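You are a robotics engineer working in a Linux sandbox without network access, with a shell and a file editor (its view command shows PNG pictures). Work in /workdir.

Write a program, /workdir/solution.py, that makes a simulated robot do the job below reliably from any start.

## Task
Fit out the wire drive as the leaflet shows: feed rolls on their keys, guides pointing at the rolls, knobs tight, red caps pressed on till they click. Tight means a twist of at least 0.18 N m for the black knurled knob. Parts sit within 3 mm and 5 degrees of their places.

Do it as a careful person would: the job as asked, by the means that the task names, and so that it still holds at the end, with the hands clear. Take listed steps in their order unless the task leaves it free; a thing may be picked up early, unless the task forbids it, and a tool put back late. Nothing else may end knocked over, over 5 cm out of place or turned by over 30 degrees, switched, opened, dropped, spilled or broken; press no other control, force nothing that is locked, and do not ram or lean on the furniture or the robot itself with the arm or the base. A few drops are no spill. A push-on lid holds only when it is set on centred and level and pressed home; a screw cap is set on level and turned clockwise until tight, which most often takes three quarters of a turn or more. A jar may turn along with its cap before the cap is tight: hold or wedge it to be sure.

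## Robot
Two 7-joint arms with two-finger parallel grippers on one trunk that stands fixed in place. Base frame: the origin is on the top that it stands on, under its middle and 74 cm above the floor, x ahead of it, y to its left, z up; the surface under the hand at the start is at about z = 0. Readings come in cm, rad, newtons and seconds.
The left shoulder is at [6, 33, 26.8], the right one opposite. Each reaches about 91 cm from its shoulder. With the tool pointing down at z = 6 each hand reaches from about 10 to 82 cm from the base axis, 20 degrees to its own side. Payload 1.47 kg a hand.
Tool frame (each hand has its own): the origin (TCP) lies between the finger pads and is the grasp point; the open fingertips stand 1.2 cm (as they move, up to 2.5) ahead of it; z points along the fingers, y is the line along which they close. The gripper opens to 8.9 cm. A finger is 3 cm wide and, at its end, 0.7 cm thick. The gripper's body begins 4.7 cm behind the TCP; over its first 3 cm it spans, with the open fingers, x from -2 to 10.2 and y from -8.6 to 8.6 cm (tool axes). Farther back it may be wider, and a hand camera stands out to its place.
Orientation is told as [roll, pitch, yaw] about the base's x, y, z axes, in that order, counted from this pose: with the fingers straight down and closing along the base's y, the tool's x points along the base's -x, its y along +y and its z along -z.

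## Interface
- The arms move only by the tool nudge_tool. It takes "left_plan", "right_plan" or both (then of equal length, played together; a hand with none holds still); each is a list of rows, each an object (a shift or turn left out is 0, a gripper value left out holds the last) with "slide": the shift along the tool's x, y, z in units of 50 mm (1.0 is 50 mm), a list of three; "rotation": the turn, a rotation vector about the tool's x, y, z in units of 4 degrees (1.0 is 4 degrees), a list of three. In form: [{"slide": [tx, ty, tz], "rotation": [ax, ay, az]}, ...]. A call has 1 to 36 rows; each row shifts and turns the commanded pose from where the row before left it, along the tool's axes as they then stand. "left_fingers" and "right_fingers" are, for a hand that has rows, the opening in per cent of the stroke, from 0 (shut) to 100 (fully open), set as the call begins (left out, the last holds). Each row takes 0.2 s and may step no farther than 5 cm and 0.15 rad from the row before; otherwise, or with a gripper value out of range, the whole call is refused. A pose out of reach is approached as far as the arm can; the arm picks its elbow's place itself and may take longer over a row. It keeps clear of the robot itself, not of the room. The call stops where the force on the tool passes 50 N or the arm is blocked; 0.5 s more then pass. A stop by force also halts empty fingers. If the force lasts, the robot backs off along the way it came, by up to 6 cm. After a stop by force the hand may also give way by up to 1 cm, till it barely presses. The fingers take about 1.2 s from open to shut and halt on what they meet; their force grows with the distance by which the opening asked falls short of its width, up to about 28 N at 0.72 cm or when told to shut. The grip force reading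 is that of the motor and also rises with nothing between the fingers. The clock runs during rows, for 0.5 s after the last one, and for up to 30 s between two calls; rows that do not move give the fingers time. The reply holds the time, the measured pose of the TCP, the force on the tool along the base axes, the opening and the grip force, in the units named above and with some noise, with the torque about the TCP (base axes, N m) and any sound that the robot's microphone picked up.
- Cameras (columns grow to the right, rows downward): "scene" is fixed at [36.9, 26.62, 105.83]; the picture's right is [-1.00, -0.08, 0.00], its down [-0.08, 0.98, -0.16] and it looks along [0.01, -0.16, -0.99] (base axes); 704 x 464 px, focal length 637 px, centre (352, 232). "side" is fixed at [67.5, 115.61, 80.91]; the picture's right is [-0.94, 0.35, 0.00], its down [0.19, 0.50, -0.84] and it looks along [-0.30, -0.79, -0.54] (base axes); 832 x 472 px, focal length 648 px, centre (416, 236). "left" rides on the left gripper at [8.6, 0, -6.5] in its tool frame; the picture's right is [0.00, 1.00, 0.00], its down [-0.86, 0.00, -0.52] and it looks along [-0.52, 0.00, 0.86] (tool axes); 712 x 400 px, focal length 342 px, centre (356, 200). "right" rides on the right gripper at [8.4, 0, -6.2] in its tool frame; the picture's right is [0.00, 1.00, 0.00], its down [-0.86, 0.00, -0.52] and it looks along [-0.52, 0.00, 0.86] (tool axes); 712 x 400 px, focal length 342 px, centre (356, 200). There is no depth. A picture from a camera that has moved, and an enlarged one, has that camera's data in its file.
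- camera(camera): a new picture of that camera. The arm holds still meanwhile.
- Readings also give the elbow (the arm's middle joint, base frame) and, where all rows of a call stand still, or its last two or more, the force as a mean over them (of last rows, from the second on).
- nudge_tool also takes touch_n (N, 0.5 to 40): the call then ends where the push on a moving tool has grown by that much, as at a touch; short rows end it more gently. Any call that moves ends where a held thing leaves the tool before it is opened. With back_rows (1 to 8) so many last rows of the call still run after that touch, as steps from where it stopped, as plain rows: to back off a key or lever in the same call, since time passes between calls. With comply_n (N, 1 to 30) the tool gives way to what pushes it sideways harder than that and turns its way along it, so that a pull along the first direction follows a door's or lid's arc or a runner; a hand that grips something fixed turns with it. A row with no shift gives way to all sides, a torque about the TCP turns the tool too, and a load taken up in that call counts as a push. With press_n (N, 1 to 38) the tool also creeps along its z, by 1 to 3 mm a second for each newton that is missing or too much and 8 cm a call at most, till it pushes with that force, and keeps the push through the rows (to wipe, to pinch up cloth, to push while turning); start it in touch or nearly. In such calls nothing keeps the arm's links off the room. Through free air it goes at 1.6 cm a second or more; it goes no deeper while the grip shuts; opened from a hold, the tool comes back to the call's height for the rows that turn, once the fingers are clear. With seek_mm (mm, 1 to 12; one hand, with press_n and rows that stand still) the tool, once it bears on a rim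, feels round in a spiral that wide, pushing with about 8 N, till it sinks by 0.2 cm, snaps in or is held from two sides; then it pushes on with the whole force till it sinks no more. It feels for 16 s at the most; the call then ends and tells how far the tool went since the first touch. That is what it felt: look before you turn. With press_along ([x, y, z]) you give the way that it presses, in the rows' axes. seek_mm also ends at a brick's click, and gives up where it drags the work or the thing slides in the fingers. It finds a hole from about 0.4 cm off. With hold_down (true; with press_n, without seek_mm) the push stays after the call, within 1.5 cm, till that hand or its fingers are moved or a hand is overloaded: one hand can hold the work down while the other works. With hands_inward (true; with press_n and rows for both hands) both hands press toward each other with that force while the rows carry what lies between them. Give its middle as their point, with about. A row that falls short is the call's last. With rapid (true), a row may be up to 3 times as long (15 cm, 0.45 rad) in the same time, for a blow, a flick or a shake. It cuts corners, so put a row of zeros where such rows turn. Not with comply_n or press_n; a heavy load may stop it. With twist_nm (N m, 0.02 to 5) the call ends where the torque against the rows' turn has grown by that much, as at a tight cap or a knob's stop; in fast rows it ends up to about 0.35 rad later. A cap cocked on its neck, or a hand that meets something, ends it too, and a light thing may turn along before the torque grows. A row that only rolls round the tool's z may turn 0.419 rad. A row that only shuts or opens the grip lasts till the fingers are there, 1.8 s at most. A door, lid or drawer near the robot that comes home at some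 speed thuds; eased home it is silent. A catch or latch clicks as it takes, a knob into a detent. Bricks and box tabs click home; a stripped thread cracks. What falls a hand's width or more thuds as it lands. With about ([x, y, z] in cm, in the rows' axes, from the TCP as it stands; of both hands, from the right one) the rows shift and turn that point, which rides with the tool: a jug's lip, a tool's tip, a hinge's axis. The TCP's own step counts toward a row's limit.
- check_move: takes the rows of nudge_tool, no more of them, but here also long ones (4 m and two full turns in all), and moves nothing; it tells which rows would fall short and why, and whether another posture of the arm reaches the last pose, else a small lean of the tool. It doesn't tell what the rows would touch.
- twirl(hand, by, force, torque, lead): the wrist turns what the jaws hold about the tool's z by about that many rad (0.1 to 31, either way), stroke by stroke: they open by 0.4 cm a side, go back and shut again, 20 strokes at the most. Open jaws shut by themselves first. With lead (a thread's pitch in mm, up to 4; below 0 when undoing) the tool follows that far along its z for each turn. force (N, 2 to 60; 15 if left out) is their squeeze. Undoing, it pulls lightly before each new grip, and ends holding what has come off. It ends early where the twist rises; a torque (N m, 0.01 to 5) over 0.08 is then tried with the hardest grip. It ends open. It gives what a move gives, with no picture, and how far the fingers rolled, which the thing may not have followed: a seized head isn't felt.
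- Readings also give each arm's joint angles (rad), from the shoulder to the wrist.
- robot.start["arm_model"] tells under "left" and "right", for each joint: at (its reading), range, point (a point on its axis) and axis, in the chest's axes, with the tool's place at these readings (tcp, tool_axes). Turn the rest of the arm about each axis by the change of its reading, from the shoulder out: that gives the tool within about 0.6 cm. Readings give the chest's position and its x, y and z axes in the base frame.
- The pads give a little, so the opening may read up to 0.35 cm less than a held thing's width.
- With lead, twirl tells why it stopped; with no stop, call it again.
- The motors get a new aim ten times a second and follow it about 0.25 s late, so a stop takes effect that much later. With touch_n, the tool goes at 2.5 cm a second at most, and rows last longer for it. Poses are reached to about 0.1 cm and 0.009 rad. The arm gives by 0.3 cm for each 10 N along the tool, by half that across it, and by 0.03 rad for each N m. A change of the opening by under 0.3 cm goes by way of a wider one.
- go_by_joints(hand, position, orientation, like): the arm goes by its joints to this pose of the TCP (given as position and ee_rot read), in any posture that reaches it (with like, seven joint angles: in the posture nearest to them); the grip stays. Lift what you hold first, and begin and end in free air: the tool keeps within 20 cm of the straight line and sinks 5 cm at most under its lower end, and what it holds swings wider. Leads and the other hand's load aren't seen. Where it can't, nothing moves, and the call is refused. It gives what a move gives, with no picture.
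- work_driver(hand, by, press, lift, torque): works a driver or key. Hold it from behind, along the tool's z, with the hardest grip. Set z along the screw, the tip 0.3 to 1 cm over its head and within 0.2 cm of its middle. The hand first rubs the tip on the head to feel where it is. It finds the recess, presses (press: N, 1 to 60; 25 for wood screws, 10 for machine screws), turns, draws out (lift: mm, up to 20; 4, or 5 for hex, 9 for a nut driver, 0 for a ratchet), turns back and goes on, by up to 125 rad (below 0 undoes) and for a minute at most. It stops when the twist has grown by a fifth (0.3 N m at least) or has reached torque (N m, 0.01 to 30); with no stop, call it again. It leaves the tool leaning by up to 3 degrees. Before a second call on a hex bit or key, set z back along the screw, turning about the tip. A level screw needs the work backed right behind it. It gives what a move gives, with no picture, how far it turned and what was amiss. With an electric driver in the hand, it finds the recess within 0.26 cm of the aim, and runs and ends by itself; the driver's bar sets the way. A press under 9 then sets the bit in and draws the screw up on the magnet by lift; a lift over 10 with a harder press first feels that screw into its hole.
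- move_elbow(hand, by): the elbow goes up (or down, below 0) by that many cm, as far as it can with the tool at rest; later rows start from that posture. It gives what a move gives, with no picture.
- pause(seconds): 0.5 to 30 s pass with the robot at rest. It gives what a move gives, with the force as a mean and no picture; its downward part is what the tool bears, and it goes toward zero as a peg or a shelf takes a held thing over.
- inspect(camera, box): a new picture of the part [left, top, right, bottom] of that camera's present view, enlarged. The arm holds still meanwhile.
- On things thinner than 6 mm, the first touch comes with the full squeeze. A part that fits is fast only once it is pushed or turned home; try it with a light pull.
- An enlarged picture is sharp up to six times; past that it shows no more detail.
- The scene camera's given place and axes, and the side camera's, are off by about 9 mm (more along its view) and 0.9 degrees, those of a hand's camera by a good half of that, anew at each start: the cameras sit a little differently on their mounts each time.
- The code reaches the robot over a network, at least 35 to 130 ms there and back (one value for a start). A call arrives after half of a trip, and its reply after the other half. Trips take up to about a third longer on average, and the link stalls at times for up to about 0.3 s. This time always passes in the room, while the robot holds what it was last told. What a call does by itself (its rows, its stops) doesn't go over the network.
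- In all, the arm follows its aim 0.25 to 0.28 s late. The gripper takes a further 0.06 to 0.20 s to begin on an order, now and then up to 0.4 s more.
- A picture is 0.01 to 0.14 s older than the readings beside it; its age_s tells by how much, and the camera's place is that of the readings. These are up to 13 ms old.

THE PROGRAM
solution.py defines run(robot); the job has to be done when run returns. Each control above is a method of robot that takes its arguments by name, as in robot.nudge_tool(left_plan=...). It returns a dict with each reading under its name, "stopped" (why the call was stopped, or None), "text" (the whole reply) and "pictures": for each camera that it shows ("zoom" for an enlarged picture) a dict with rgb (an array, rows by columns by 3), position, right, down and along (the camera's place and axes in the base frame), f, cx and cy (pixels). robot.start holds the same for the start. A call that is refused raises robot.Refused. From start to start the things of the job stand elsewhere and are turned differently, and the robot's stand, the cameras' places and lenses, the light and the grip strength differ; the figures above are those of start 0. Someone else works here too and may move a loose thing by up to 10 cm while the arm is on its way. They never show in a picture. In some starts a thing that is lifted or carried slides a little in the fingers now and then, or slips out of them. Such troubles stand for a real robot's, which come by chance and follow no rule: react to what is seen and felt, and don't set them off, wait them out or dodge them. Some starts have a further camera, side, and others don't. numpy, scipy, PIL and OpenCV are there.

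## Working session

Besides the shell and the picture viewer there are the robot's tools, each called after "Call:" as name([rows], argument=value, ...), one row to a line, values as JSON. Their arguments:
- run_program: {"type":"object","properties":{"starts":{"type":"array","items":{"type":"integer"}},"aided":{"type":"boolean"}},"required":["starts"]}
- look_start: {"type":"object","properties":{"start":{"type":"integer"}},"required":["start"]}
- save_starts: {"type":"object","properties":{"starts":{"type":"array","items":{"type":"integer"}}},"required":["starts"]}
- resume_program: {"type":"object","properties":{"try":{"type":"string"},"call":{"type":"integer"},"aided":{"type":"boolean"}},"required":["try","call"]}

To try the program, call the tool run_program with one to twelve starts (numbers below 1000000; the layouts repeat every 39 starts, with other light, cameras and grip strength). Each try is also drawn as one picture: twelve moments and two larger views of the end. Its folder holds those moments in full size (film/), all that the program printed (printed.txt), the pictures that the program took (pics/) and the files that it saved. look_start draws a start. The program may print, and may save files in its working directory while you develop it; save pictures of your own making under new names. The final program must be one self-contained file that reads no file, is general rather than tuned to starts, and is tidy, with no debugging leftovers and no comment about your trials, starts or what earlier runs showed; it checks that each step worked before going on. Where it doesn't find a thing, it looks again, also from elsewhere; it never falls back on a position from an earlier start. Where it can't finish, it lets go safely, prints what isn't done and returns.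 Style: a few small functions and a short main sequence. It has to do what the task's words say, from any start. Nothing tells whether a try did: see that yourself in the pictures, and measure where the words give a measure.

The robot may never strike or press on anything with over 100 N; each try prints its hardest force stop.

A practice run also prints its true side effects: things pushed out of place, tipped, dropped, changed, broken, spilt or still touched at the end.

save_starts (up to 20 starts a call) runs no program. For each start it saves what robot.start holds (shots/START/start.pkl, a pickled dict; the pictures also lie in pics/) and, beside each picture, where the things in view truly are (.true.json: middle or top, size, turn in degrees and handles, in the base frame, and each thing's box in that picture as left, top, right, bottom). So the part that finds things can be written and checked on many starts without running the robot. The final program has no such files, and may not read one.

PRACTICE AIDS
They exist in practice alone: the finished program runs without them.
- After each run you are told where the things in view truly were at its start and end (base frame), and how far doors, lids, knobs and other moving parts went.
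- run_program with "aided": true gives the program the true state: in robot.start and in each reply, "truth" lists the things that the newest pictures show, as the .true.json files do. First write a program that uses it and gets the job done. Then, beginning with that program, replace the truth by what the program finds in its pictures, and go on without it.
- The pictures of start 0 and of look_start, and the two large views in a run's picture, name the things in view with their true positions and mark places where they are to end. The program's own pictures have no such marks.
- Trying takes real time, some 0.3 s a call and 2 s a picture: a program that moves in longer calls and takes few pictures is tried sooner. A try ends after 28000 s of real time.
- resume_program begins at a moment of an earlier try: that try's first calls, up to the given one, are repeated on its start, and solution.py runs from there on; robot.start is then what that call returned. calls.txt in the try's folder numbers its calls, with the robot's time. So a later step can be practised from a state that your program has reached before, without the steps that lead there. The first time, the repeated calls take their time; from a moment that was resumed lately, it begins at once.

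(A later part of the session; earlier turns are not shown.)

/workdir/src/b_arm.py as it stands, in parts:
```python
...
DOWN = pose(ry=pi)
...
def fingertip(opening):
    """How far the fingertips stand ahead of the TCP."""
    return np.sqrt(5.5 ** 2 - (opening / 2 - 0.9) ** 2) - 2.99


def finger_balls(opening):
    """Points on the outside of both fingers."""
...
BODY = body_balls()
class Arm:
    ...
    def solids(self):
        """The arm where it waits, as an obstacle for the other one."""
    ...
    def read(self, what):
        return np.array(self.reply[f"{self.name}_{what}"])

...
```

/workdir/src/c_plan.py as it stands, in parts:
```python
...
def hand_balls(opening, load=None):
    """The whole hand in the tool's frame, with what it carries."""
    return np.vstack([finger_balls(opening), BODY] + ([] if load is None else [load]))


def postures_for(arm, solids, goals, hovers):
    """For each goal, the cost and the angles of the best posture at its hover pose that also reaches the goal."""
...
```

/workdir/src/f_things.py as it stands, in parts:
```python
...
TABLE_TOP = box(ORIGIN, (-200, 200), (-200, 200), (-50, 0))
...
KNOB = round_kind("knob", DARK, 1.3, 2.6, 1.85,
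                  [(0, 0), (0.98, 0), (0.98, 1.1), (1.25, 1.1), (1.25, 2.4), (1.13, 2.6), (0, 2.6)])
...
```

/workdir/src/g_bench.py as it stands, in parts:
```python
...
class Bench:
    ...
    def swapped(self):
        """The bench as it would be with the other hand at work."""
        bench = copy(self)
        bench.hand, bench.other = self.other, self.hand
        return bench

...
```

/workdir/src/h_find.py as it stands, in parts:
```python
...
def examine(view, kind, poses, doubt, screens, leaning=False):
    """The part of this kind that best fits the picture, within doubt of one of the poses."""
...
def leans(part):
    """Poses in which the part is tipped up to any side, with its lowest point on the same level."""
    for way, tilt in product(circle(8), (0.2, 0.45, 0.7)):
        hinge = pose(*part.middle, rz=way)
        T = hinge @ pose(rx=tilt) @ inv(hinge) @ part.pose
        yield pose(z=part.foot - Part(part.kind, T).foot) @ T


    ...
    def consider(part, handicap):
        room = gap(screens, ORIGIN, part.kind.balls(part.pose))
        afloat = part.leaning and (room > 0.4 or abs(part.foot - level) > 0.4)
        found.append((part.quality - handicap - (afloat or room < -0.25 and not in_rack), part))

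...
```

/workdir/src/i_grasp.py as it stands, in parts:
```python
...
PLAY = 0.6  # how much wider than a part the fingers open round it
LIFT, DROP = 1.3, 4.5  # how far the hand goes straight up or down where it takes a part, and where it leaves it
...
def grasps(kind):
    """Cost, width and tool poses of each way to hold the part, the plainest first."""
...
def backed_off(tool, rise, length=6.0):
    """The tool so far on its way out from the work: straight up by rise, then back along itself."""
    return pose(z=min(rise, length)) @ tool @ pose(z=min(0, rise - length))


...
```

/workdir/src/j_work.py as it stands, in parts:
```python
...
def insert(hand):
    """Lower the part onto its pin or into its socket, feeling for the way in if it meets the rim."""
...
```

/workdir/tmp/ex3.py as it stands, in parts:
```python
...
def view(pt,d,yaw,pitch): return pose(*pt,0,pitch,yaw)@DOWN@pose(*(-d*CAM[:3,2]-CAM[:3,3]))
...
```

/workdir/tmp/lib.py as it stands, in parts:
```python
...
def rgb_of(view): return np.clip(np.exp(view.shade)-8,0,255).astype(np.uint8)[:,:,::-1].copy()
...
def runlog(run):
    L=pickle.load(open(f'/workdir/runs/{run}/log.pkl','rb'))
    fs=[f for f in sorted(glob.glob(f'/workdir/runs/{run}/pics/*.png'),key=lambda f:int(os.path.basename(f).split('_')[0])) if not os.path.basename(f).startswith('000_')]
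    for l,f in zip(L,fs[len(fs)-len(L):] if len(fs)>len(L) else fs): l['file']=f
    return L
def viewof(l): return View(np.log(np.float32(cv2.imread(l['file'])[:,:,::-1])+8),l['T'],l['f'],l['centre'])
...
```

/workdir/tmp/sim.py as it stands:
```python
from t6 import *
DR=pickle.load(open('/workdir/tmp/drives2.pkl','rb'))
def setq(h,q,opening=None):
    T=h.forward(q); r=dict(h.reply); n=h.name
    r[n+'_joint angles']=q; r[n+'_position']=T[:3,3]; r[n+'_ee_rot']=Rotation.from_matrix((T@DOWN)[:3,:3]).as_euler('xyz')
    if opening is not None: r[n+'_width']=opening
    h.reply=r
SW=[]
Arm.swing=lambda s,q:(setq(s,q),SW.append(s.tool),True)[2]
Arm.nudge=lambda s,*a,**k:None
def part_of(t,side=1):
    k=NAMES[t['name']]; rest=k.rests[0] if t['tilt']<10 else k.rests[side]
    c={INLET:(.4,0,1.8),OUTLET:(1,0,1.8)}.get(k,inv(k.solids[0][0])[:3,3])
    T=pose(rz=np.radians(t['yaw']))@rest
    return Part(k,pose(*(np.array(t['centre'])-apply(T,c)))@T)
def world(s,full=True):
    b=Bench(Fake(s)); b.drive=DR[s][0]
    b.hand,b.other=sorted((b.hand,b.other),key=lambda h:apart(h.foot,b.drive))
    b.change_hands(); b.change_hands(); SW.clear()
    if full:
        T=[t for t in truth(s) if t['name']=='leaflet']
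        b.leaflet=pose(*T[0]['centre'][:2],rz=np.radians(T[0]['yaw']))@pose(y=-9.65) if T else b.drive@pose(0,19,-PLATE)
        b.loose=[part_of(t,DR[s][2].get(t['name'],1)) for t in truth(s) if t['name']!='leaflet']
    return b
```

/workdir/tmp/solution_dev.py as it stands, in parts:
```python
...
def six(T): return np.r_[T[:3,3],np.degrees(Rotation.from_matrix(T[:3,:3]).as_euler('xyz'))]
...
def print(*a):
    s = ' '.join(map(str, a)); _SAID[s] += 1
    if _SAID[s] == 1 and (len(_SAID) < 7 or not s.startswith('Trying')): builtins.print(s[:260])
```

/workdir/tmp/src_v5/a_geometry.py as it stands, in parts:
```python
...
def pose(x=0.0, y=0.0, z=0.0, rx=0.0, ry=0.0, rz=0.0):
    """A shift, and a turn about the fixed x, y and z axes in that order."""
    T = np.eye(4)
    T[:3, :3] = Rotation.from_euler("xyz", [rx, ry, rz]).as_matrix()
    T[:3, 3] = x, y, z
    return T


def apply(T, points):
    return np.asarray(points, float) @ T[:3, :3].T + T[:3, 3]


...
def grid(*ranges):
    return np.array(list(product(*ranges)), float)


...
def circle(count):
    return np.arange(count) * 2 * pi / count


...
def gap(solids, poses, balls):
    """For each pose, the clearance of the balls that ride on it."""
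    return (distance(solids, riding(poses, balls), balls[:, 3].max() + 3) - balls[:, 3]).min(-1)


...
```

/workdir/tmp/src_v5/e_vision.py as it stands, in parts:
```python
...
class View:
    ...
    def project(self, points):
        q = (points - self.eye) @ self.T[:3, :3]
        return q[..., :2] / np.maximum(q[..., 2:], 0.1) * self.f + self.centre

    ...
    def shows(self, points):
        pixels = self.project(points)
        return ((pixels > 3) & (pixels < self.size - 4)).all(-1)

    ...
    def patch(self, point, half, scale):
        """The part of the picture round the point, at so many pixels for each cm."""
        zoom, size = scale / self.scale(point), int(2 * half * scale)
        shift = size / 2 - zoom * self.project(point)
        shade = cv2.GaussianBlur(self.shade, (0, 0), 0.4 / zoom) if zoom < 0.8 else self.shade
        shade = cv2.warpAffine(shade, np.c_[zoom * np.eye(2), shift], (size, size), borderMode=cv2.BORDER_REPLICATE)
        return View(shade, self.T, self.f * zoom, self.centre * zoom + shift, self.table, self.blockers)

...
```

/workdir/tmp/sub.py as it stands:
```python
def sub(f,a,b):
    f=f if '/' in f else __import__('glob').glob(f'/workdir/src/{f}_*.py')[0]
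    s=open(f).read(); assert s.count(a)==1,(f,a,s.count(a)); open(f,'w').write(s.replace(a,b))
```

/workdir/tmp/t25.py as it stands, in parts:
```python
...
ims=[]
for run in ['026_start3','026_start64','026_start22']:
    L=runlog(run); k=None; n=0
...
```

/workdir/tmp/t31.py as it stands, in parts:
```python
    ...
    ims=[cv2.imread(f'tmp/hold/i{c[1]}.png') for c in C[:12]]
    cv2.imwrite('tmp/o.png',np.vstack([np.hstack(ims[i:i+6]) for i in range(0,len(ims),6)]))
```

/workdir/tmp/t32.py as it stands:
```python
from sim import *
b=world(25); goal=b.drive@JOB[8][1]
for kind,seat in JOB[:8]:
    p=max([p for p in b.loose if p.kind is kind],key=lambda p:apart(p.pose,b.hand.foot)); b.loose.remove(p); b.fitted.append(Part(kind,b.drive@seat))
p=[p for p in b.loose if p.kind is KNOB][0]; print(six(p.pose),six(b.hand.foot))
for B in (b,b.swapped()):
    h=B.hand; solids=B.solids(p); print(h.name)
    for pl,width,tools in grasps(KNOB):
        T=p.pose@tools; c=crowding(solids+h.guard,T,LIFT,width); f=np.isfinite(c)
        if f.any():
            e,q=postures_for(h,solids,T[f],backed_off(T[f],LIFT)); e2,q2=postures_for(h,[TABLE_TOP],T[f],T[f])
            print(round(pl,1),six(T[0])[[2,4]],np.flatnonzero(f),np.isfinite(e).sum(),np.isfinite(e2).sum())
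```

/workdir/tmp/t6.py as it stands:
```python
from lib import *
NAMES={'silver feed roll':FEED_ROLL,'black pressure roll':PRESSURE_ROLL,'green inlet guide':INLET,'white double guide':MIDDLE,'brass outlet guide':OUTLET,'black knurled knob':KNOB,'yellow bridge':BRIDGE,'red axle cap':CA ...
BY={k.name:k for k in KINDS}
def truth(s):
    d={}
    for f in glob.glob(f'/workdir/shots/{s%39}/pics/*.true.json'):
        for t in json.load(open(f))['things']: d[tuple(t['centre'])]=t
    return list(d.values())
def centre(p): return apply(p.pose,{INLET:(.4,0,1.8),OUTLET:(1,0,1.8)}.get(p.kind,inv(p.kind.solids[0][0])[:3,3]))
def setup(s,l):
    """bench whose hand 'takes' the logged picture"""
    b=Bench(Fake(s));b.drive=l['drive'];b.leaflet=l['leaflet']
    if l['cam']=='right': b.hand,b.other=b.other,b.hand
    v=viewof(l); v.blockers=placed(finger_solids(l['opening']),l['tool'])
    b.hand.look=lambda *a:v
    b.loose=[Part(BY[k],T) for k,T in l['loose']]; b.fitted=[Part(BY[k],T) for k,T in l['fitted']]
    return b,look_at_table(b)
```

```bash
cd /workdir; export OMP_NUM_THREADS=1; python3 - <<'E'
import sys; sys.path.insert(0,'tmp')
from sub import sub
sub('h','''            consider(examine(view, part.kind, list(leans(part)), 0.75, screens, True), 0.12)
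''','''            part = examine(view, part.kind, list(leans(part)), 0.75, screens, True)
            sight = (part.middle - view.eye) / (part.middle - view.eye)[2]
            consider(examine(view, part.kind, [pose(*sight * (level - part.foot)) @ part.pose], 0.15, screens, True), 0.12)
''')
E
python3 tmp/t31.py | cut -c4- | awk '{print $2,$6,$(NF-3),$(NF-1)}' | tr '\n' ';'; cat >> tmp/t32.py <<'E'
h=b.hand; solids=b.solids(p)
for pl,width,tools in grasps(KNOB):
    T=p.pose@tools; way=np.array([backed_off(T,LIFT,l) for l in (0,.3,.6,1,1.5,2,3,4.5,6)]); F=finger_balls(width+PLAY)
    r=np.array([gap([TABLE_TOP],T,hand_balls(width)),gap(h.guard,way,F).min(0),gap(h.guard,way,BODY).min(0)-.3,gap(solids[1:],way,F).min(0),gap(solids,way,BODY).min(0)-.3])
    i=r.min(0).argmax()
    if r.min(0)[i]>-.6: print(round(pl,1),six(T[i])[2:].round(0),r[:,i],[np.isfinite(postures_for(B.hand,B.solids(p),T[i:i+1],way[-1,i:i+1])[0])[0] for B in (b,b.swapped())])
E
python3 tmp/t32.py; cat runs/024_start64/printed.txt | head -60 | cut -c1-150
```

```text
51 0.78 0.025] 15/16;61 0.54 ] 0/0;66 0.69 ] 0/16;76 0.73 0.428] 141/16;78 0.56 ] 0/0;82 0.50 ] 90/16;86 0.53 ] 0/0;91 0.78 0.142] 16/16;101 0.88 ] 16/16;105 0.79 0.331] 16/16;109 0.56 ] 0/0;122 0.80 0.108] 16/16;124 0.73 0.435] 139/16;130 0.53 ] 0/0;136 0.59 0.152] 28/16;147 0.64 ] 0/16;155 0.56 ] 0/0;177 0.76 0.184] 16/16;207 0.74 ] 42/16;225 0.81 0.019] 16/16;244 0.86 0.254] 15/16;246 0.70 0.382] 39/16;26 0.83 ] 0/0;77 0.85 ] 0/0;174 err ] 0/90;92 err ] 180/180;[ 15.7 -32.    0.    0.    0.  143. ] [  6.03 -33.01   0.     0.     0.     0.  ]
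right
left
2.1 [  4. 180.  30.  -7.] [ 0.714  0.113  1.46   0.927 -0.529] [np.True_, np.True_]
3.0 [  3. 180.  30. -52.] [ 0.416 -0.444  0.119 -0.274  0.378] [np.False_, np.False_]
3.0 [  4. 180.  30.  -7.] [ 1.012 -0.407  0.94   1.518 -0.141] [np.True_, np.True_]
3.7 [  3. 180.  30. -52.] [ 0.168 -0.14   0.453 -0.054  0.464] [np.False_, np.False_]
4.2 [   3. -180.  -60.  128.] [ 0.325 -0.591  0.974  0.916  1.892] [np.True_, np.False_]
5.1 [   2. -180.  -60.  128.] [-0.195 -0.239  1.192  1.149  1.505] [np.True_, np.False_]
left right
2.7 0 0 0 r=18.2 e robot's body ['11.6 at [1.5 1.6 2.5] z0', '1.3 at [ 9.2  0.  -7.3] z10'] 2.7
2.7 0 90 0 r=18.0 e robot's body ['7.1 at [-0.4  5.7 -3.6] z6', '5.3 at [ 0.  6. -7.] z10'] 2.7
2.7 0 180 0 r=18.0 e robot's body ['11.4 at [-1.5  1.6  2.5] z0', '7.0 at [-4.   0.  -9.5] z12'] 2.7
2.7 30 0 0 r=12.4 e robot's body ['4.8 at [1.5 1.6 2.5] z1', '0.4 at [ 9.2  0.  -7.3] z14'] -1.4
2.7 60 0 0 r=10.3 e robot's body ['2.4 at [1.5 1.6 2.5] z3', '4.3 at [ 9.2  0.  -7.3] z14'] 2.5
solution.py:330: UserWarning: Gimbal lock detected. Setting third angle to zero since it is not possible to uniquely determine all angles.
  return all(self.hop(start, end) for start, end in zip(stops, stops[1:]))
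2.7 90 0 0 r=10.6 e robot's body ['3.1 at [-1.5 -1.6  2.5] z1', '10.0 at [ 0.   0.  -6.7] z3'] -1.5
2.7 -30 180 0 r=9.5 e robot's body ['1.9 at [-1.5  1.6  2.5] z1', '3.8 at [-4.   0.  -9.5] z13'] 2.7
2.7 -60 180 0 r=10.3 e robot's body ['2.4 at [-1.5  1.6  2.5] z3', '8.8 at [ 0.   0.  -6.7] z6'] 2.7
2.7 14 90 0 r=16.8 e robot's body ['5.9 at [ 1.1  5.7 -3.6] z6', '4.2 at [ 0.  6. -7.] z9'] 2.0
10 0 0 0 r=18.0 e robot's body ['11.4 at [1.5 1.6 2.5] z8', '1.1 at [ 9.2  0.  -7.3] z17'] 1.3
10 0 90 0 r=13.8  the shoulder) ['2.9 at [-0.4  5.7 -3.6] z14', '1.1 at [ 0.  6. -7.] z17'] 1.5
10 60 0 0 r=10.9 e robot's body ['3.0 at [1.5 1.6 2.5] z10', '4.9 at [ 9.2  0.  -7.3] z22'] 0.1
18 60 0 0 r=10.9 e robot's body ['3.0 at [1.5 1.6 2.5] z18', '4.9 at [ 9.2  0.  -7.3] z30'] 0.7
2.7 60 0 9 r=3.9 e robot's body ['1.4 at [ 0.9 -2.8  1.5] z3', '2.9 at [ 9.2  0.  -7.3] z14'] 1.1
2.7 60 0 every row is in reach
2.7 45 0 11 r=5.4 e robot's body ['3.7 at [ 1.1 -4.9 -2.5] z5', '4.0 at [ 9.2  0.  -7.3] z14'] 2.2
```

```bash
cd /workdir; export OMP_NUM_THREADS=1; python3 - <<'E'
s=open('tmp/t32.py').read()
s=s[:s.index('for B in')]+'''
h=b.hand; solids=b.solids(p); out=[]; width=2.6
for z,tilt,aside,roll in product((1.85,2.2),np.radians(np.r_[-70:-14:5,15:71:5]),(0,.6,-.6,1.1,-1.1),(0,)):
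    T=p.pose@np.array([pose(z=z,rz=a) for a in circle(72)])@pose(ry=tilt)@DOWN@pose(aside,0,0.45-fingertip(width))
    T=T[gap(h.guard,T,hand_balls(3.2))>-.2]
    if not len(T): continue
    way=np.array([backed_off(T,LIFT,l) for l in (0,.3,.6,1,1.5,2,3,4.5,6)]); F=finger_balls(width+PLAY)
    r=np.array([gap([TABLE_TOP],T,hand_balls(width)),gap(h.guard,way,F).min(0),gap(h.guard,way,BODY).min(0)-.3,gap(solids[1:],way,F).min(0),gap(solids,way,BODY).min(0)-.3])
    i=r.min(0).argmax(); out.append((r.min(0)[i],z,np.degrees(tilt),aside,T[i],r[:,i]))
for m,z,t,a,T,r in sorted(out,key=lambda o:-o[0])[:10]:
    print(f'{m:.2f}',z,round(t),a,six(T)[5].round(),r,[np.isfinite(postures_for(B.hand,B.solids(p),T[None],backed_off(T,LIFT)[None])[0])[0] for B in (b,b.swapped())])
'''
open('tmp/t33.py','w').write(s)
E
python3 tmp/t33.py
```

```text
[ 15.7 -32.    0.    0.    0.  143. ] [  6.03 -33.01   0.     0.     0.     0.  ]
0.03 2.2 -20 1.1 -12.0 [0.888 0.802 0.279 0.606 0.028] [np.True_, np.True_]
-0.06 1.85 -25 0 -12.0 [ 0.808 -0.038  0.309  1.134 -0.06 ] [np.False_, np.True_]
-0.06 2.2 -40 1.1 -47.0 [ 0.184 -0.049  2.282  0.01  -0.062] [np.True_, np.False_]
-0.08 2.2 50 -1.1 133.0 [-0.081 -0.006  0.009  0.457  0.896] [np.True_, np.False_]
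-0.09 1.85 -35 1.1 -52.0 [-0.01  -0.092  1.259  0.287  0.661] [np.True_, np.False_]
-0.10 2.2 -25 0.6 -7.0 [ 0.905  0.486  0.993  1.019 -0.096] [np.True_, np.True_]
-0.11 1.85 -20 0.6 -7.0 [ 0.709  0.595 -0.049  1.422 -0.107] [np.True_, np.False_]
-0.11 2.2 -20 0.6 -7.0 [ 1.059  0.526 -0.049  1.509 -0.107] [np.False_, np.False_]
-0.12 2.2 -25 0 -7.0 [ 1.158  0.035  0.451  1.614 -0.121] [np.True_, np.True_]
-0.13 1.85 55 -0.6 138.0 [-0.128 -0.107  0.721 -0.09   0.131] [np.True_, np.False_]
```

```bash
cd /workdir; export OMP_NUM_THREADS=1; cat > tmp/t34.py <<'E'
from t6 import *
ims=[]
for run,ks in (('026_start64',None),):
    L=runlog(run); C=[]
    for l in L:
        if l['tag']=='notice' and l['point'] is None:
            v=viewof(l); D=l['drive']; e=apply(inv(D),v.eye)
            if v.shows(apply(D,grid((-11,11),(-6,6),(-7.8,0)))).sum()>=7: C.append((e[2]/norm(e[:2]),l))
    C.sort(key=lambda c:c[0])
    for _,l in C[:4]:
        v=viewof(l); D=l['drive']; v=v.patch(apply(D,(0,0,-4)),13,28); im=rgb_of(v)
        for (x,y,z),col in (((10.8,5,(-1,0)),(0,255,255)),((10,4.2,(-7.1,-1)),(255,0,255))):
            P=grid((-x,x),(-y,y),z)
            for a,b in product(P,P):
                if (a!=b).sum()==1: cv2.line(im,*[tuple(v.project(apply(D,p)).round().astype(int).tolist()) for p in (a,b)],col,1)
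        ims.append(im[100:620,:728])
cv2.imwrite('tmp/o.png',np.vstack([np.hstack(ims[:2]),np.hstack(ims[2:])]))
E
python3 tmp/t34.py
```

```text
(no output)
```

View /workdir/tmp/o.png

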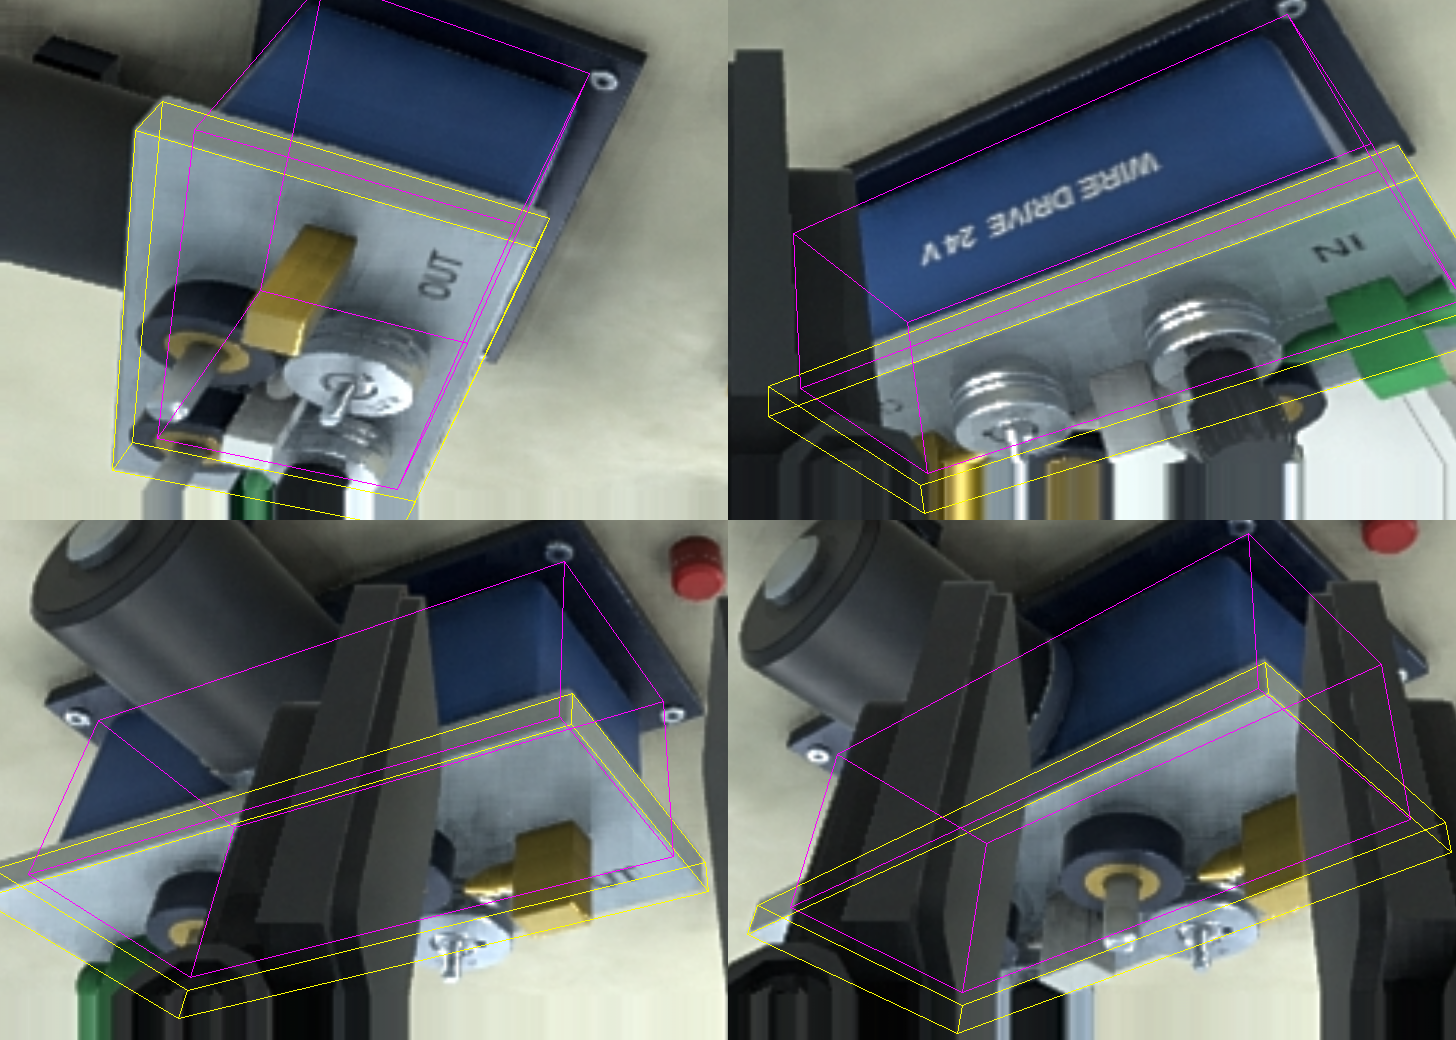

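```bash
cd /workdir; wc -l src/*; cat build.sh; cat src/a_geometry.py src/b_arm.py
```

```text
  127 src/a_geometry.py
  221 src/b_arm.py
   67 src/c_plan.py
   65 src/d_shapes.py
  159 src/e_vision.py
  111 src/f_things.py
  252 src/g_bench.py
  189 src/h_find.py
  165 src/i_grasp.py
  341 src/j_work.py
 1697 total
#!/bin/bash
# usage: build.sh [extra files]  -> solution.py
cd /workdir; cat src/[a-y]_*.py "$@" > solution.py; python3 -m py_compile solution.py && wc -l solution.py
"""Fit out the wire drive: feed rolls, pressure rolls, guides, knobs, bridge, caps.

Lengths are in cm, angles in rad, and poses are 4 x 4 matrices in the robot's base frame.
"""
from collections import Counter
from copy import copy
from dataclasses import dataclass
from functools import cached_property
from itertools import product, zip_longest

import cv2
import numpy as np
from numpy import pi
from numpy.linalg import inv, norm
from scipy import ndimage
from scipy.spatial.transform import Rotation


class Failed(Exception):
    """A step did not work."""


# ---------------------------------------------------------------- geometry

def pose(x=0.0, y=0.0, z=0.0, rx=0.0, ry=0.0, rz=0.0):
    """A shift, and a turn about the fixed x, y and z axes in that order."""
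    T = np.eye(4)
    T[:3, :3] = Rotation.from_euler("xyz", [rx, ry, rz]).as_matrix()
    T[:3, 3] = x, y, z
    return T


def apply(T, points):
    return np.asarray(points, float) @ T[:3, :3].T + T[:3, 3]


def turn_of(T):
    return Rotation.from_matrix(T[..., :3, :3]).as_rotvec()


def yaw_of(T):
    return np.arctan2(T[1, 0], T[0, 0])


def apart(A, B):
    return norm(A[:3, 3] - B[:3, 3])


def unit(vectors):
    return vectors / (norm(vectors, axis=-1, keepdims=True) + 1e-12)


def grid(*ranges):
    return np.array(list(product(*ranges)), float)


def span(half, step):
    return np.arange(-round(half / step), round(half / step) + 1) * step


def wrap(angle):
    return (angle + pi) % (2 * pi) - pi


def circle(count):
    return np.arange(count) * 2 * pi / count


def box(T, x, y, z, rounding=0.0):
    """A solid that spans the given ranges in frame T, with its upright edges rounded."""
    low, high = np.array([x, y, z], float).T
    return inv(T @ pose(*(low + high) / 2)), (high - low) / 2, rounding


def post(T, radius, z):
    return box(T, (-radius, radius), (-radius, radius), z, radius)


def placed(solids, T):
    return [(own @ inv(T), half, rounding) for own, half, rounding in solids]


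def grown(solids, by):
    return [(own, half + by, rounding + by) for own, half, rounding in solids]


def distance(solids, points, far=9.0):
    """Distance of each point from the nearest solid: below 0 inside it, and far at the most."""
    flat = np.ascontiguousarray(points.reshape(-1, 3).T, np.float32)
    nearest, low, high = np.full(flat.shape[1], far, np.float32), flat.min(1), flat.max(1)
    for T, half, rounding in solids:
        if (np.abs(apply(T, (low + high) / 2)) - np.abs(T[:3, :3]) @ (high - low) / 2 < half + far).all():
            x, y, z = (np.abs(np.float32(T[:3, :3]) @ flat + np.float32(T[:3, 3:]))
                       - np.float32(half - [rounding, rounding, 0])[:, None])
            r = np.sqrt(x.clip(0) ** 2 + y.clip(0) ** 2) + np.minimum(np.maximum(x, y), 0) - np.float32(rounding)
            outside = np.sqrt(r.clip(0) ** 2 + z.clip(0) ** 2)
            nearest = np.minimum(nearest, outside + np.minimum(np.maximum(r, z), 0))
    return nearest.reshape(points.shape[:-1])


def riding(poses, balls):
    """The middles of the balls (x, y, z, radius) when they ride on each of the poses."""
    return balls[:, :3] @ poses[..., :3, :3].swapaxes(-1, -2) + poses[..., None, :3, 3]


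def gap(solids, poses, balls):
    """For each pose, the clearance of the balls that ride on it."""
    return (distance(solids, riding(poses, balls), balls[:, 3].max() + 3) - balls[:, 3]).min(-1)


def hidden(solids, eye, points):
    """Which of the points lie in or behind a solid, seen from the eye."""
    behind = np.zeros(points.shape[:-1], bool)
    for T, half, rounding in solids:
        start, half = apply(T, eye), half - [0.15 * rounding, 0.15 * rounding, 0]
        way = apply(T, points) - start + 1e-9
        a, b = (-half - start) / way, (half - start) / way
        behind |= np.maximum(np.minimum(a, b).max(-1), 0) < np.minimum(np.maximum(a, b).min(-1), 1)
    return behind


def beads(a, b, radius, spacing):
    """Balls in a row from a to b."""
    count = 1 + int(np.ceil(norm(np.subtract(a, b)) / spacing))
    return np.c_[np.linspace(a, b, count), np.full(count, radius)]


# ---------------------------------------------------------------- the robot

ORIGIN = np.eye(4)
DOWN = pose(ry=pi)
STROKE = 8.9
GUARD = 1.8  # the distance that the robot keeps from itself
# The right arm stretched upward, from its foot: link, two ends and radius. The left is its mirror image.
LINKS = [(2, (0, 7.5, 26.8), (0, 7.5, 39), 4.8), (2, (0, 0, 40), (0, 0, 47), 5),
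         (3, (0, 0, 47), (5.3, 0, 56), 5), (4, (5.3, -9, 56), (-2.5, -9, 67), 4.5),
         (5, (-2.5, 0, 68), (-2.5, 0, 77), 4.5), (5, (-2.5, -6.5, 84), (-2.5, -5.5, 90.4), 3.8),
         (6, (-2.5, 0, 90.4), (-10.1, 0, 90.4), 4.2), (6, (-10.1, 0, 87), (-10.1, 0, 99), 4.2)]
TRUNK = [post(ORIGIN, 5.05, (0, 5)), post(pose(-1), 4.9, (5, 11)),
         box(ORIGIN, (-12, 6), (-3.2, 3.2), (9, 11.5), 1), post(pose(-1, 0, 11, ry=-0.233), 2.2, (0, 120))]
# Starting values for joints 3, 5 and 6: the plain posture, then those that reach near the arm's own foot.
POSTURES = [(0, 0, 1.1)] + [(s * a, s * b, c) for s in (1, -1) for a, b, c in
                            ((0.8, 0.3, 1.1), (1.3, 1.2, 1.2), (0, 1.6, 0.3), (0.3, 2.6, -0.9), (-0.5, 2.4, -0.9))]
FOLDED = -0.6, 0, 1.3, 0, 2.5  # joints 2 to 6 with the hand drawn in above the arm's foot


def fingertip(opening):
    """How far the fingertips stand ahead of the TCP."""
    return np.sqrt(5.5 ** 2 - (opening / 2 - 0.9) ** 2) - 2.99


def finger_balls(opening):
    """Points on the outside of both fingers."""
    rows = [beads((-half, opening / 2 + out, fingertip(opening) - back),
                  (half, opening / 2 + out, fingertip(opening) - back), 0, 0.5 if back == 0 else 1)
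            for back, out, half in ((0, 0, 1.5), (0, 0.7, 1.5), (1, 0.7, 1.5), (1, 1.2, 0.9), (2, 0, 1.5),
                                    (2, 0.7, 1.5), (2.4, 1.2, 0.9), (3.8, 0, 1.5), (3.8, 0.7, 1.5),
                                    (3.8, 2.0, 1.1), (5, 3.3, 1.1), (6.1, 4.1, 1.1))]
    side = np.vstack(rows)
    return np.vstack([side, side * [1, -1, 1, 1]])


def finger_solids(opening):
    """The fingers as they stand in a hand camera's view."""
    return [box(pose(0, 0, fingertip(opening), rz=turn) @ pose(y=opening / 2), x, y, z) for turn in (0, pi)
            for x, y, z in (((-1.6, 1.6), (0.06, 0.8), (-4, 0.1)), ((-1, 1), (0.7, 1.4), (-4, -1.1)),
                            ((-1.6, 1.6), (0.1, 2.4), (-8, -3.2)), ((-1.6, 1.6), (2, 4.5), (-8, -4.4)))]


def body_balls():
    """The gripper's body with its knuckles, motor box and camera."""
    return np.vstack([beads((0, -4, -6.7), (0, 4, -6.7), 2.1, 1.4), beads((0, -6, -7), (0, 6, -7), 1.5, 12),
                      beads((0, -3, -9.5), (0, 3, -9.5), 3, 2), beads((0, -2, -13), (0, 2, -13), 3.9, 2),
                      beads((-4, -1.5, -9.5), (-4, 1.5, -9.5), 1.8, 1.5), beads((3, 0, -12), (9, 0, -8), 1, 1.5),
                      beads((9.2, 0, -7.3), (9.2, 0, -7.3), 2.5, 1)])


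BODY = body_balls()


class Arm:
    """One arm: its kinematics and shape, and the calls that move it."""

    def __init__(self, robot, name):
        self.robot, self.name, self.reply = robot, name, robot.start
        model, chest = robot.start["arm_model"][name], np.array(robot.start["chest position"])
        self.limits = np.array(model["range"]).T + [[0.07], [-0.07]]
        self.limits[:, 3], self.limits[1, 5] = (0.4, 2.92), 2.6  # the elbow and the wrist keep off their far ends
        self.axes, self.points = np.array(model["axis"]), model["point"] + chest
        self.at, self.tcp = np.array(model["at"]), np.eye(4)
        self.tcp[:3, :3], self.tcp[:3, 3] = np.transpose(model["tool_axes"]), model["tcp"] + chest
        self.foot, self.side = pose(*self.points[0, :2]), np.sign(self.axes[0, 2])
        self.aim, self.heard, self.parked, self.shunned = self.tool, "", None, []
        upright = self.frames(np.zeros(7))
        self.links = [(7, np.c_[apply(self.tcp, BODY[:, :3]), BODY[:, 3]])]
        for link, a, b, radius in LINKS:
            ends = apply(inv(upright[link]) @ self.foot, np.array([a, b]) * [1, self.side, 1])
            self.links.append((link, beads(*ends, radius, 4)))
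        self.column = [post(self.foot, 6.4, (0, 1.2)), post(self.foot, 5.2, (0, 32)),
                       box(self.foot, (-9.5, 0), (-2.5, 2.5), (0, 5))]
        self.guard = self.column + [post(self.foot, 7.6, (0, 4)), post(self.foot, 8.2, (4, 32))]  # no hand gets in here

    def frames(self, q):
        """How each link has moved from the model's posture, for joint angles q (..., 7)."""
        T = np.broadcast_to(ORIGIN, q.shape[:-1] + (4, 4))
        frames = [T]
        for i, (axis, point) in enumerate(zip(self.axes, self.points)):
            K = np.zeros((4, 4))
            K[:3, :3] = np.cross(np.eye(3), axis / norm(axis))
            K[:3, 3] = -K[:3, :3] @ point
            angle = (q[..., i] - self.at[i])[..., None, None]
            T = T @ (ORIGIN + np.sin(angle) * K + (1 - np.cos(angle)) * K @ K)
            frames.append(T)
        return frames

    def forward(self, q):
        return self.frames(q)[7] @ self.tcp

    def inverse(self, goals, q, steps=14):
        """Joint angles near q for each of the goals, and whether they reach it."""
        q = np.array(np.broadcast_to(q, (len(goals), 7)), float)
        for _ in range(steps):
            frames = np.stack(self.frames(q), 1)
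            T = frames[:, 7] @ self.tcp
            error = np.c_[goals[:, :3, 3] - T[:, :3, 3], 20 * turn_of(goals @ inv(T))]
            axes = np.einsum("nkij,kj->nki", frames[:, :7, :3, :3], self.axes)
            points = np.einsum("nkij,kj->nki", frames[:, :7, :3, :3], self.points) + frames[:, :7, :3, 3]
            J = np.concatenate([np.cross(axes, T[:, None, :3, 3] - points), 20 * axes], 2)
            J[:, :6] *= np.where((q <= self.limits[0]) | (q >= self.limits[1]), 0.1, 1)[:, :6, None]
            step = (J @ np.linalg.solve(J.swapaxes(1, 2) @ J + 0.1 * np.eye(6), error[..., None]))[..., 0]
            q += step / np.maximum(1, np.abs(step).max(1, keepdims=True) / 0.5)
            q[:, :6] = np.clip(q[:, :6], *self.limits[:, :6])
        return q, norm(error, axis=1) < 0.05

    def solve(self, goals, postures):
        """Joint angles for each of the goals in its kind of posture, and whether they reach it."""
        wrist = (goals @ [0, 0, -24.7, 1])[:, :3] - self.foot[:3, 3]
        reach = np.clip((norm(wrist[:, :2], axis=1) - 30) / 40, 0, 1)
        q = np.tile([0, -0.5, 0, 2.7, 0, 0, 0], (len(goals), 1))
        q[:, [2, 4, 5]] = postures
        q += np.outer(reach, [0, 1.2, 0, -1.6, 0, 0.3, 0])
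        offset = self.forward(q)[:, :2, 3] - self.foot[:2, 3]
        q[:, 0] = self.side * wrap(np.arctan2(wrist[:, 1], wrist[:, 0]) - np.arctan2(offset[:, 1], offset[:, 0]))
        twist = inv(self.forward(q)) @ goals
        q[:, 6] = self.side * np.arctan2(twist[:, 1, 0] - twist[:, 0, 1], twist[:, 0, 0] + twist[:, 1, 1])
        q, reached = self.inverse(goals, q, 18)
        q[:, 6] = wrap(q[:, 6])
        return q, reached & (np.abs(q[:, 6]) < self.limits[1, 6] - 0.15)

    def link_gap(self, solids, q):
        """Clearance of the links from the solids, and of the wrist and hand from the arm's own first links."""
        frames = self.frames(q)
        points = np.concatenate([riding(frames[link], balls) for link, balls in self.links], -2)
        link, radius = np.array([(link, ball[3]) for link, balls in self.links for ball in balls]).T
        spans = norm(points[..., link < 3, None, :] - points[..., None, link > 5, :], axis=-1)
        return np.min([(distance(solids, points[..., link < 7, :]) - radius[link < 7]).min(-1),
                       (distance(self.column, points[..., link > 4, :]) - radius[link > 4] - GUARD).min(-1),
                       (spans - radius[link < 3, None] - radius[link > 5]).min((-1, -2))], 0)

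    def solids(self):
        """The arm where it waits, as an obstacle for the other one."""
        q = self.q if self.parked is None else self.parked
        frames = self.frames(q)
        groups = [(frames[link], balls) for link, balls in self.links[1:]]
        groups.append((self.forward(q), np.array([[0, 0, -1, 5], [0, 0, -8, 7], [9, 0, -7, 3.0]])))
        return self.guard + grown([post(pose(*apply(T, ball[:3])), ball[3], (-ball[3], ball[3]))
                                   for T, balls in groups for ball in balls[::max(1, len(balls) // 2)]], GUARD)

    def read(self, what):
        return np.array(self.reply[f"{self.name}_{what}"])

    @property
    def q(self):
        return self.read("joint angles")

    @property
    def tool(self):
        return pose(*self.read("position"), *self.read("ee_rot")) @ DOWN

    @property
    def opening(self):
        return float(self.read("width"))

    def call(self, control, aim=None, **arguments):
        """Run a control, and keep track of the commanded pose; returns why it stopped early, if it did."""
        try:
            self.reply = getattr(self.robot, control)(**arguments)
        except self.robot.Refused as refusal:
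            raise Failed(f"{control} was refused: {refusal}")
        self.heard += str(self.reply.get("heard") or "")
        arrived = aim is not None and not self.reply["stopped"] and apart(aim, self.tool) < 0.25
        self.aim = aim if arrived else self.tool
        return self.reply["stopped"]

    def nudge(self, rows, aim=None, **options):
        return self.call("nudge_tool", aim, **{f"{self.name}_plan": rows}, **options)

    def glide(self, goal, step=2.0, **options):
        """Go straight to the goal, by so much in each row, and come to rest."""
        change = inv(self.aim) @ goal
        shift, turn = change[:3, 3], turn_of(change)
        count = int(np.clip(np.ceil(max(norm(shift), 16 * norm(turn)) / step), 1, 34))
        rows = [{"slide": Rotation.from_rotvec(-turn * i / count).apply(shift / count / 5).tolist(),
                 "rotation": (np.degrees(turn / count) / 4).tolist()} for i in range(count)]
        return self.nudge(rows + [{}], goal, **options)

    def move(self, goal, step=2.0, **options):
        """Glide through free air; a second glide makes up for the arm's give where it comes from pressing."""
        for _ in range(2):
            stopped = self.glide(goal, step, **options)
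            if stopped:
                break
            if apart(self.tool, goal) < 0.5:
                return
        raise Failed(f"the {self.name} hand did not arrive ({stopped or 'out of reach'})")

    @property
    def down(self):
        """Straight down, in the tool's axes."""
        return (-self.tool[2, :3]).tolist()

    def rest(self):
        self.nudge([{}], self.aim)

    def grip(self, opening):
        self.nudge([{}], self.aim, **{f"{self.name}_fingers": min(100.0, 100 * opening / STROKE)})

    def swing(self, goal):
        """Go to the joint angles, in short pieces that keep to the checked way; False if the posture strays."""
        stops = np.linspace(self.q, goal, 2 + int(np.abs(goal - self.q)[:6].max() / 0.9))
        return all(self.hop(start, end) for start, end in zip(stops, stops[1:]))

    def hop(self, start, end):
        """One piece of a swing; where it is refused it is halved, and a short one is glided."""
        T = self.forward(end)
        try:
            self.call("go_by_joints", T, hand=self.name, position=T[:3, 3].tolist(), like=end.tolist(),
                      orientation=Rotation.from_matrix((T @ DOWN)[:3, :3]).as_euler("xyz").tolist())
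        except Failed:
            note("halving", start, end, T)
            if np.abs(end - start).max() > 0.15:
                return self.hop(start, (start + end) / 2) and self.hop((start + end) / 2, end)
            self.glide(T, touch_n=15)
        if self.reply["stopped"]:
            raise Failed(f"the {self.name} arm did not arrive ({self.reply['stopped']})")
        return np.abs(self.q - end).max() < 0.6 and apart(self.tool, T) < 0.6
```

```bash
cd /workdir; cat src/c_plan.py src/d_shapes.py
```

```text
# ---------------------------------------------------------------- ways through the room

def hand_balls(opening, load=None):
    """The whole hand in the tool's frame, with what it carries."""
    return np.vstack([finger_balls(opening), BODY] + ([] if load is None else [load]))


def postures_for(arm, solids, goals, hovers):
    """For each goal, the cost and the angles of the best posture at its hover pose that also reaches the goal."""
    count, kinds = len(goals), len(POSTURES)
    q, reached = arm.solve(np.repeat(goals, kinds, 0), np.tile(POSTURES, (count, 1)))
    above, reached_above = arm.inverse(np.repeat(hovers, kinds, 0), q, 8)
    both = np.stack([q, above], 1)
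    slack = np.minimum(both - arm.limits[0], arm.limits[1] - both).min((1, 2))
    good = reached & reached_above & (slack > 0.03) & (np.abs(q - above).max(1) < 0.9)
    cost = np.full(len(q), np.inf)
    if good.any():
        room = arm.link_gap(solids, both[good]).min(1)
        cost[good] = (np.where(room < 0.3, np.inf, 0.3 * np.maximum(0, 3 - room))
                      + 3 * np.maximum(0, 0.3 - slack[good]) + 0.2 * np.abs(q[good, 2]) + 1.5 * (q[good, 5] < 0)
                      + np.abs(above[good] - arm.q) @ [0.05, 0.05, 0.1, 0.05, 0.15, 0.05, 0.04]
                      + sum(4 * (np.abs(above[good] - failed).max(1) < 0.5) for failed in arm.shunned))
    best = cost.reshape(count, kinds).argmin(1) + kinds * np.arange(count)
    return cost[best], above[best]


def route(arm, start, goal, solids, hand, chance):
    """Joint angles to pass on a way to the goal that is clear for the arm and the hand's balls; grown from both ends."""
    ends = np.array([start, goal])

    def room(q):
        return np.minimum(arm.link_gap(solids, q) + 1, gap(solids + arm.guard, arm.forward(q), hand))

    def clear(a, b):
        q = np.linspace(a, b, 3 + int(np.abs(b - a) @ [14, 14, 10, 10, 6, 6, 3]))
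        needed = np.minimum(2.5, at_ends - 0.15 + 3 * norm(q[:, None] - ends, axis=2)).min(1)
        return all((room(q[i::3]) >= needed[i::3]).all() for i in (1, 0, 2))

    def step(q, attempt):
        T = arm.forward(q)
        if attempt < 6:
            return arm.inverse((pose(z=max(3, 19 + attempt // 2 * 7 - T[2, 3])) @ T)[None], q)[0][0]
        if attempt < 8:
            return np.array([q[0], *FOLDED, q[6]])
        if attempt % 4 < 2:
            return arm.inverse((pose(*chance.normal((0, 0, 6), 9)) @ T)[None], q)[0][0]
        return q + chance.normal(0, [0.6, 0.3, 0.4, 0.3, 0.4, 0.4, 0.8])

    def shortened(way):
        far = next(i for i in range(len(way) - 1, 0, -1) if i == 1 or clear(way[0], way[i]))
        return [way[far]] + (shortened(way[far:]) if far < len(way) - 1 else [])

    at_ends, trees = room(ends), [[[q]] for q in ends]
    if clear(*ends):
        return [goal]
    for attempt in range(500):
        tree, other = trees[attempt % 2], trees[1 - attempt % 2]
        branch = tree[-1 if attempt < 8 else chance.integers(len(tree))]
        q = step(branch[-1], attempt).clip(*arm.limits)
        if (arm.forward(q)[2, 2:] < (0.2, 65)).all() and clear(branch[-1], q):
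            tree.append(branch + [q])
            meeting = min(other, key=lambda way: norm(way[-1] - q) + chance.random() * (attempt > 7) - 0.3 * len(way))
            if clear(q, meeting[-1]):
                return shortened((tree[-1] + meeting[::-1])[::1 - 2 * (attempt % 2)])
    raise Failed(f"there is no clear way for the {arm.name} arm")


# ---------------------------------------------------------------- shapes

RED, GREEN, YELLOW, DARK, GREY, TABLE = range(6)


def lathe(profile, T=ORIGIN, count=24):
    """Rings about the z axis, one for each (radius, height) of the profile."""
    radius, z = np.array(profile, float).T[:, :, None]
    radius, angle = radius / np.cos(pi / count), circle(count) + pi / count
    return apply(T, np.stack([radius * np.cos(angle), radius * np.sin(angle), z + 0 * angle], -1))


def brick(x, y, z, T=ORIGIN):
    return apply(T, lathe([(0, z[0]), (1, z[0]), (1, z[1]), (0, z[1])], count=4) * [x, y, 1])


def hole(x, y, T, count=24):
    """The rim of a hole that goes down from T, with these half widths."""
    return apply(T, lathe([(1.01, 0.002), (1, 0.002), (1, -0.1)], count=count) * [x, y, 1])


class Shape:
    """Surfaces given as rings and their tones, with points along their edges and on their faces."""

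    def __init__(self, *surfaces, spacing=0.25):
        quads, tones, edges = [], [], []
        for rings, tone in surfaces:
            after = np.roll(rings, -1, 1)
            face = len(quads) + np.arange(rings[1:, :, 0].size).reshape(len(rings) - 1, -1)
            quads += list(np.stack([rings[:-1], after[:-1], after[1:], rings[1:]], 2).reshape(-1, 4, 3))
            tones += list(np.repeat(np.broadcast_to(tone, len(face)), face.shape[1]))
            for a, b, one, other in ((rings[1:-1], after[1:-1], face[:-1], face[1:]),
                                     (rings[:-1], rings[1:], np.roll(face, 1, 1), face)):
                edges += zip(a.reshape(-1, 3), b.reshape(-1, 3), one.ravel(), other.ravel())
        self.quads, tones = np.array(quads), np.array(tones)
        areas = np.cross(self.quads[:, 2] - self.quads[:, 0], self.quads[:, 3] - self.quads[:, 1])
        self.normals, areas = unit(areas), norm(areas, axis=1)
        self.inward = np.cross(self.normals[:, None], np.roll(self.quads, -1, 1) - self.quads)
        rows = [(a + (b - a) * (i + 0.5) / count, unit(b - a), (one, other)) for a, b, one, other in edges
                for count in [int(norm(b - a) / spacing + 0.8)] for i in range(count)]
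        self.points, self.tangents, self.sides = (np.array(column) for column in zip(*rows))
        one, other = self.sides.T
        self.sharp = ((self.normals[one] * self.normals[other]).sum(1) < 0.75) | (tones[one] != tones[other])
        chance = np.random.default_rng(0)
        self.faces = chance.choice(len(areas), 200, p=areas / areas.sum())
        self.spots = np.einsum("nk,nki->ni", chance.dirichlet([2] * 4, 200), self.quads[self.faces])
        self.tones = tones[self.faces]

    def seen(self, T, eye, blockers=()):
        """Which edge points and which face points the eye sees when the shape stands at T."""
        own_eye = apply(inv(T), eye)
        height = ((own_eye - self.quads[:, 0]) * self.normals).sum(1)
        front = height > 0
        one, other = front[self.sides].T
        seen = np.r_[(one != other) | (one & self.sharp), front[self.faces]]
        points = np.vstack([self.points, self.spots])[seen]
        rays = own_eye - points
        share = 1 - height[front] / (rays @ self.normals[front].T + 1e-12)
        i, k = np.nonzero((share * norm(rays, axis=1)[:, None] > 0.03) & (share < 1))
        hits, k = points[i] + share[i, k, None] * rays[i], np.flatnonzero(front)[k]
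        inside = (np.einsum("nki,nki->nk", hits[:, None] - self.quads[k], self.inward[k]) >= -1e-9).all(1)
        seen[seen] = ~(np.isin(np.arange(len(points)), i[inside]) | hidden(blockers, eye, apply(T, points)))
        return seen[:len(self.points)], seen[len(self.points):]
```

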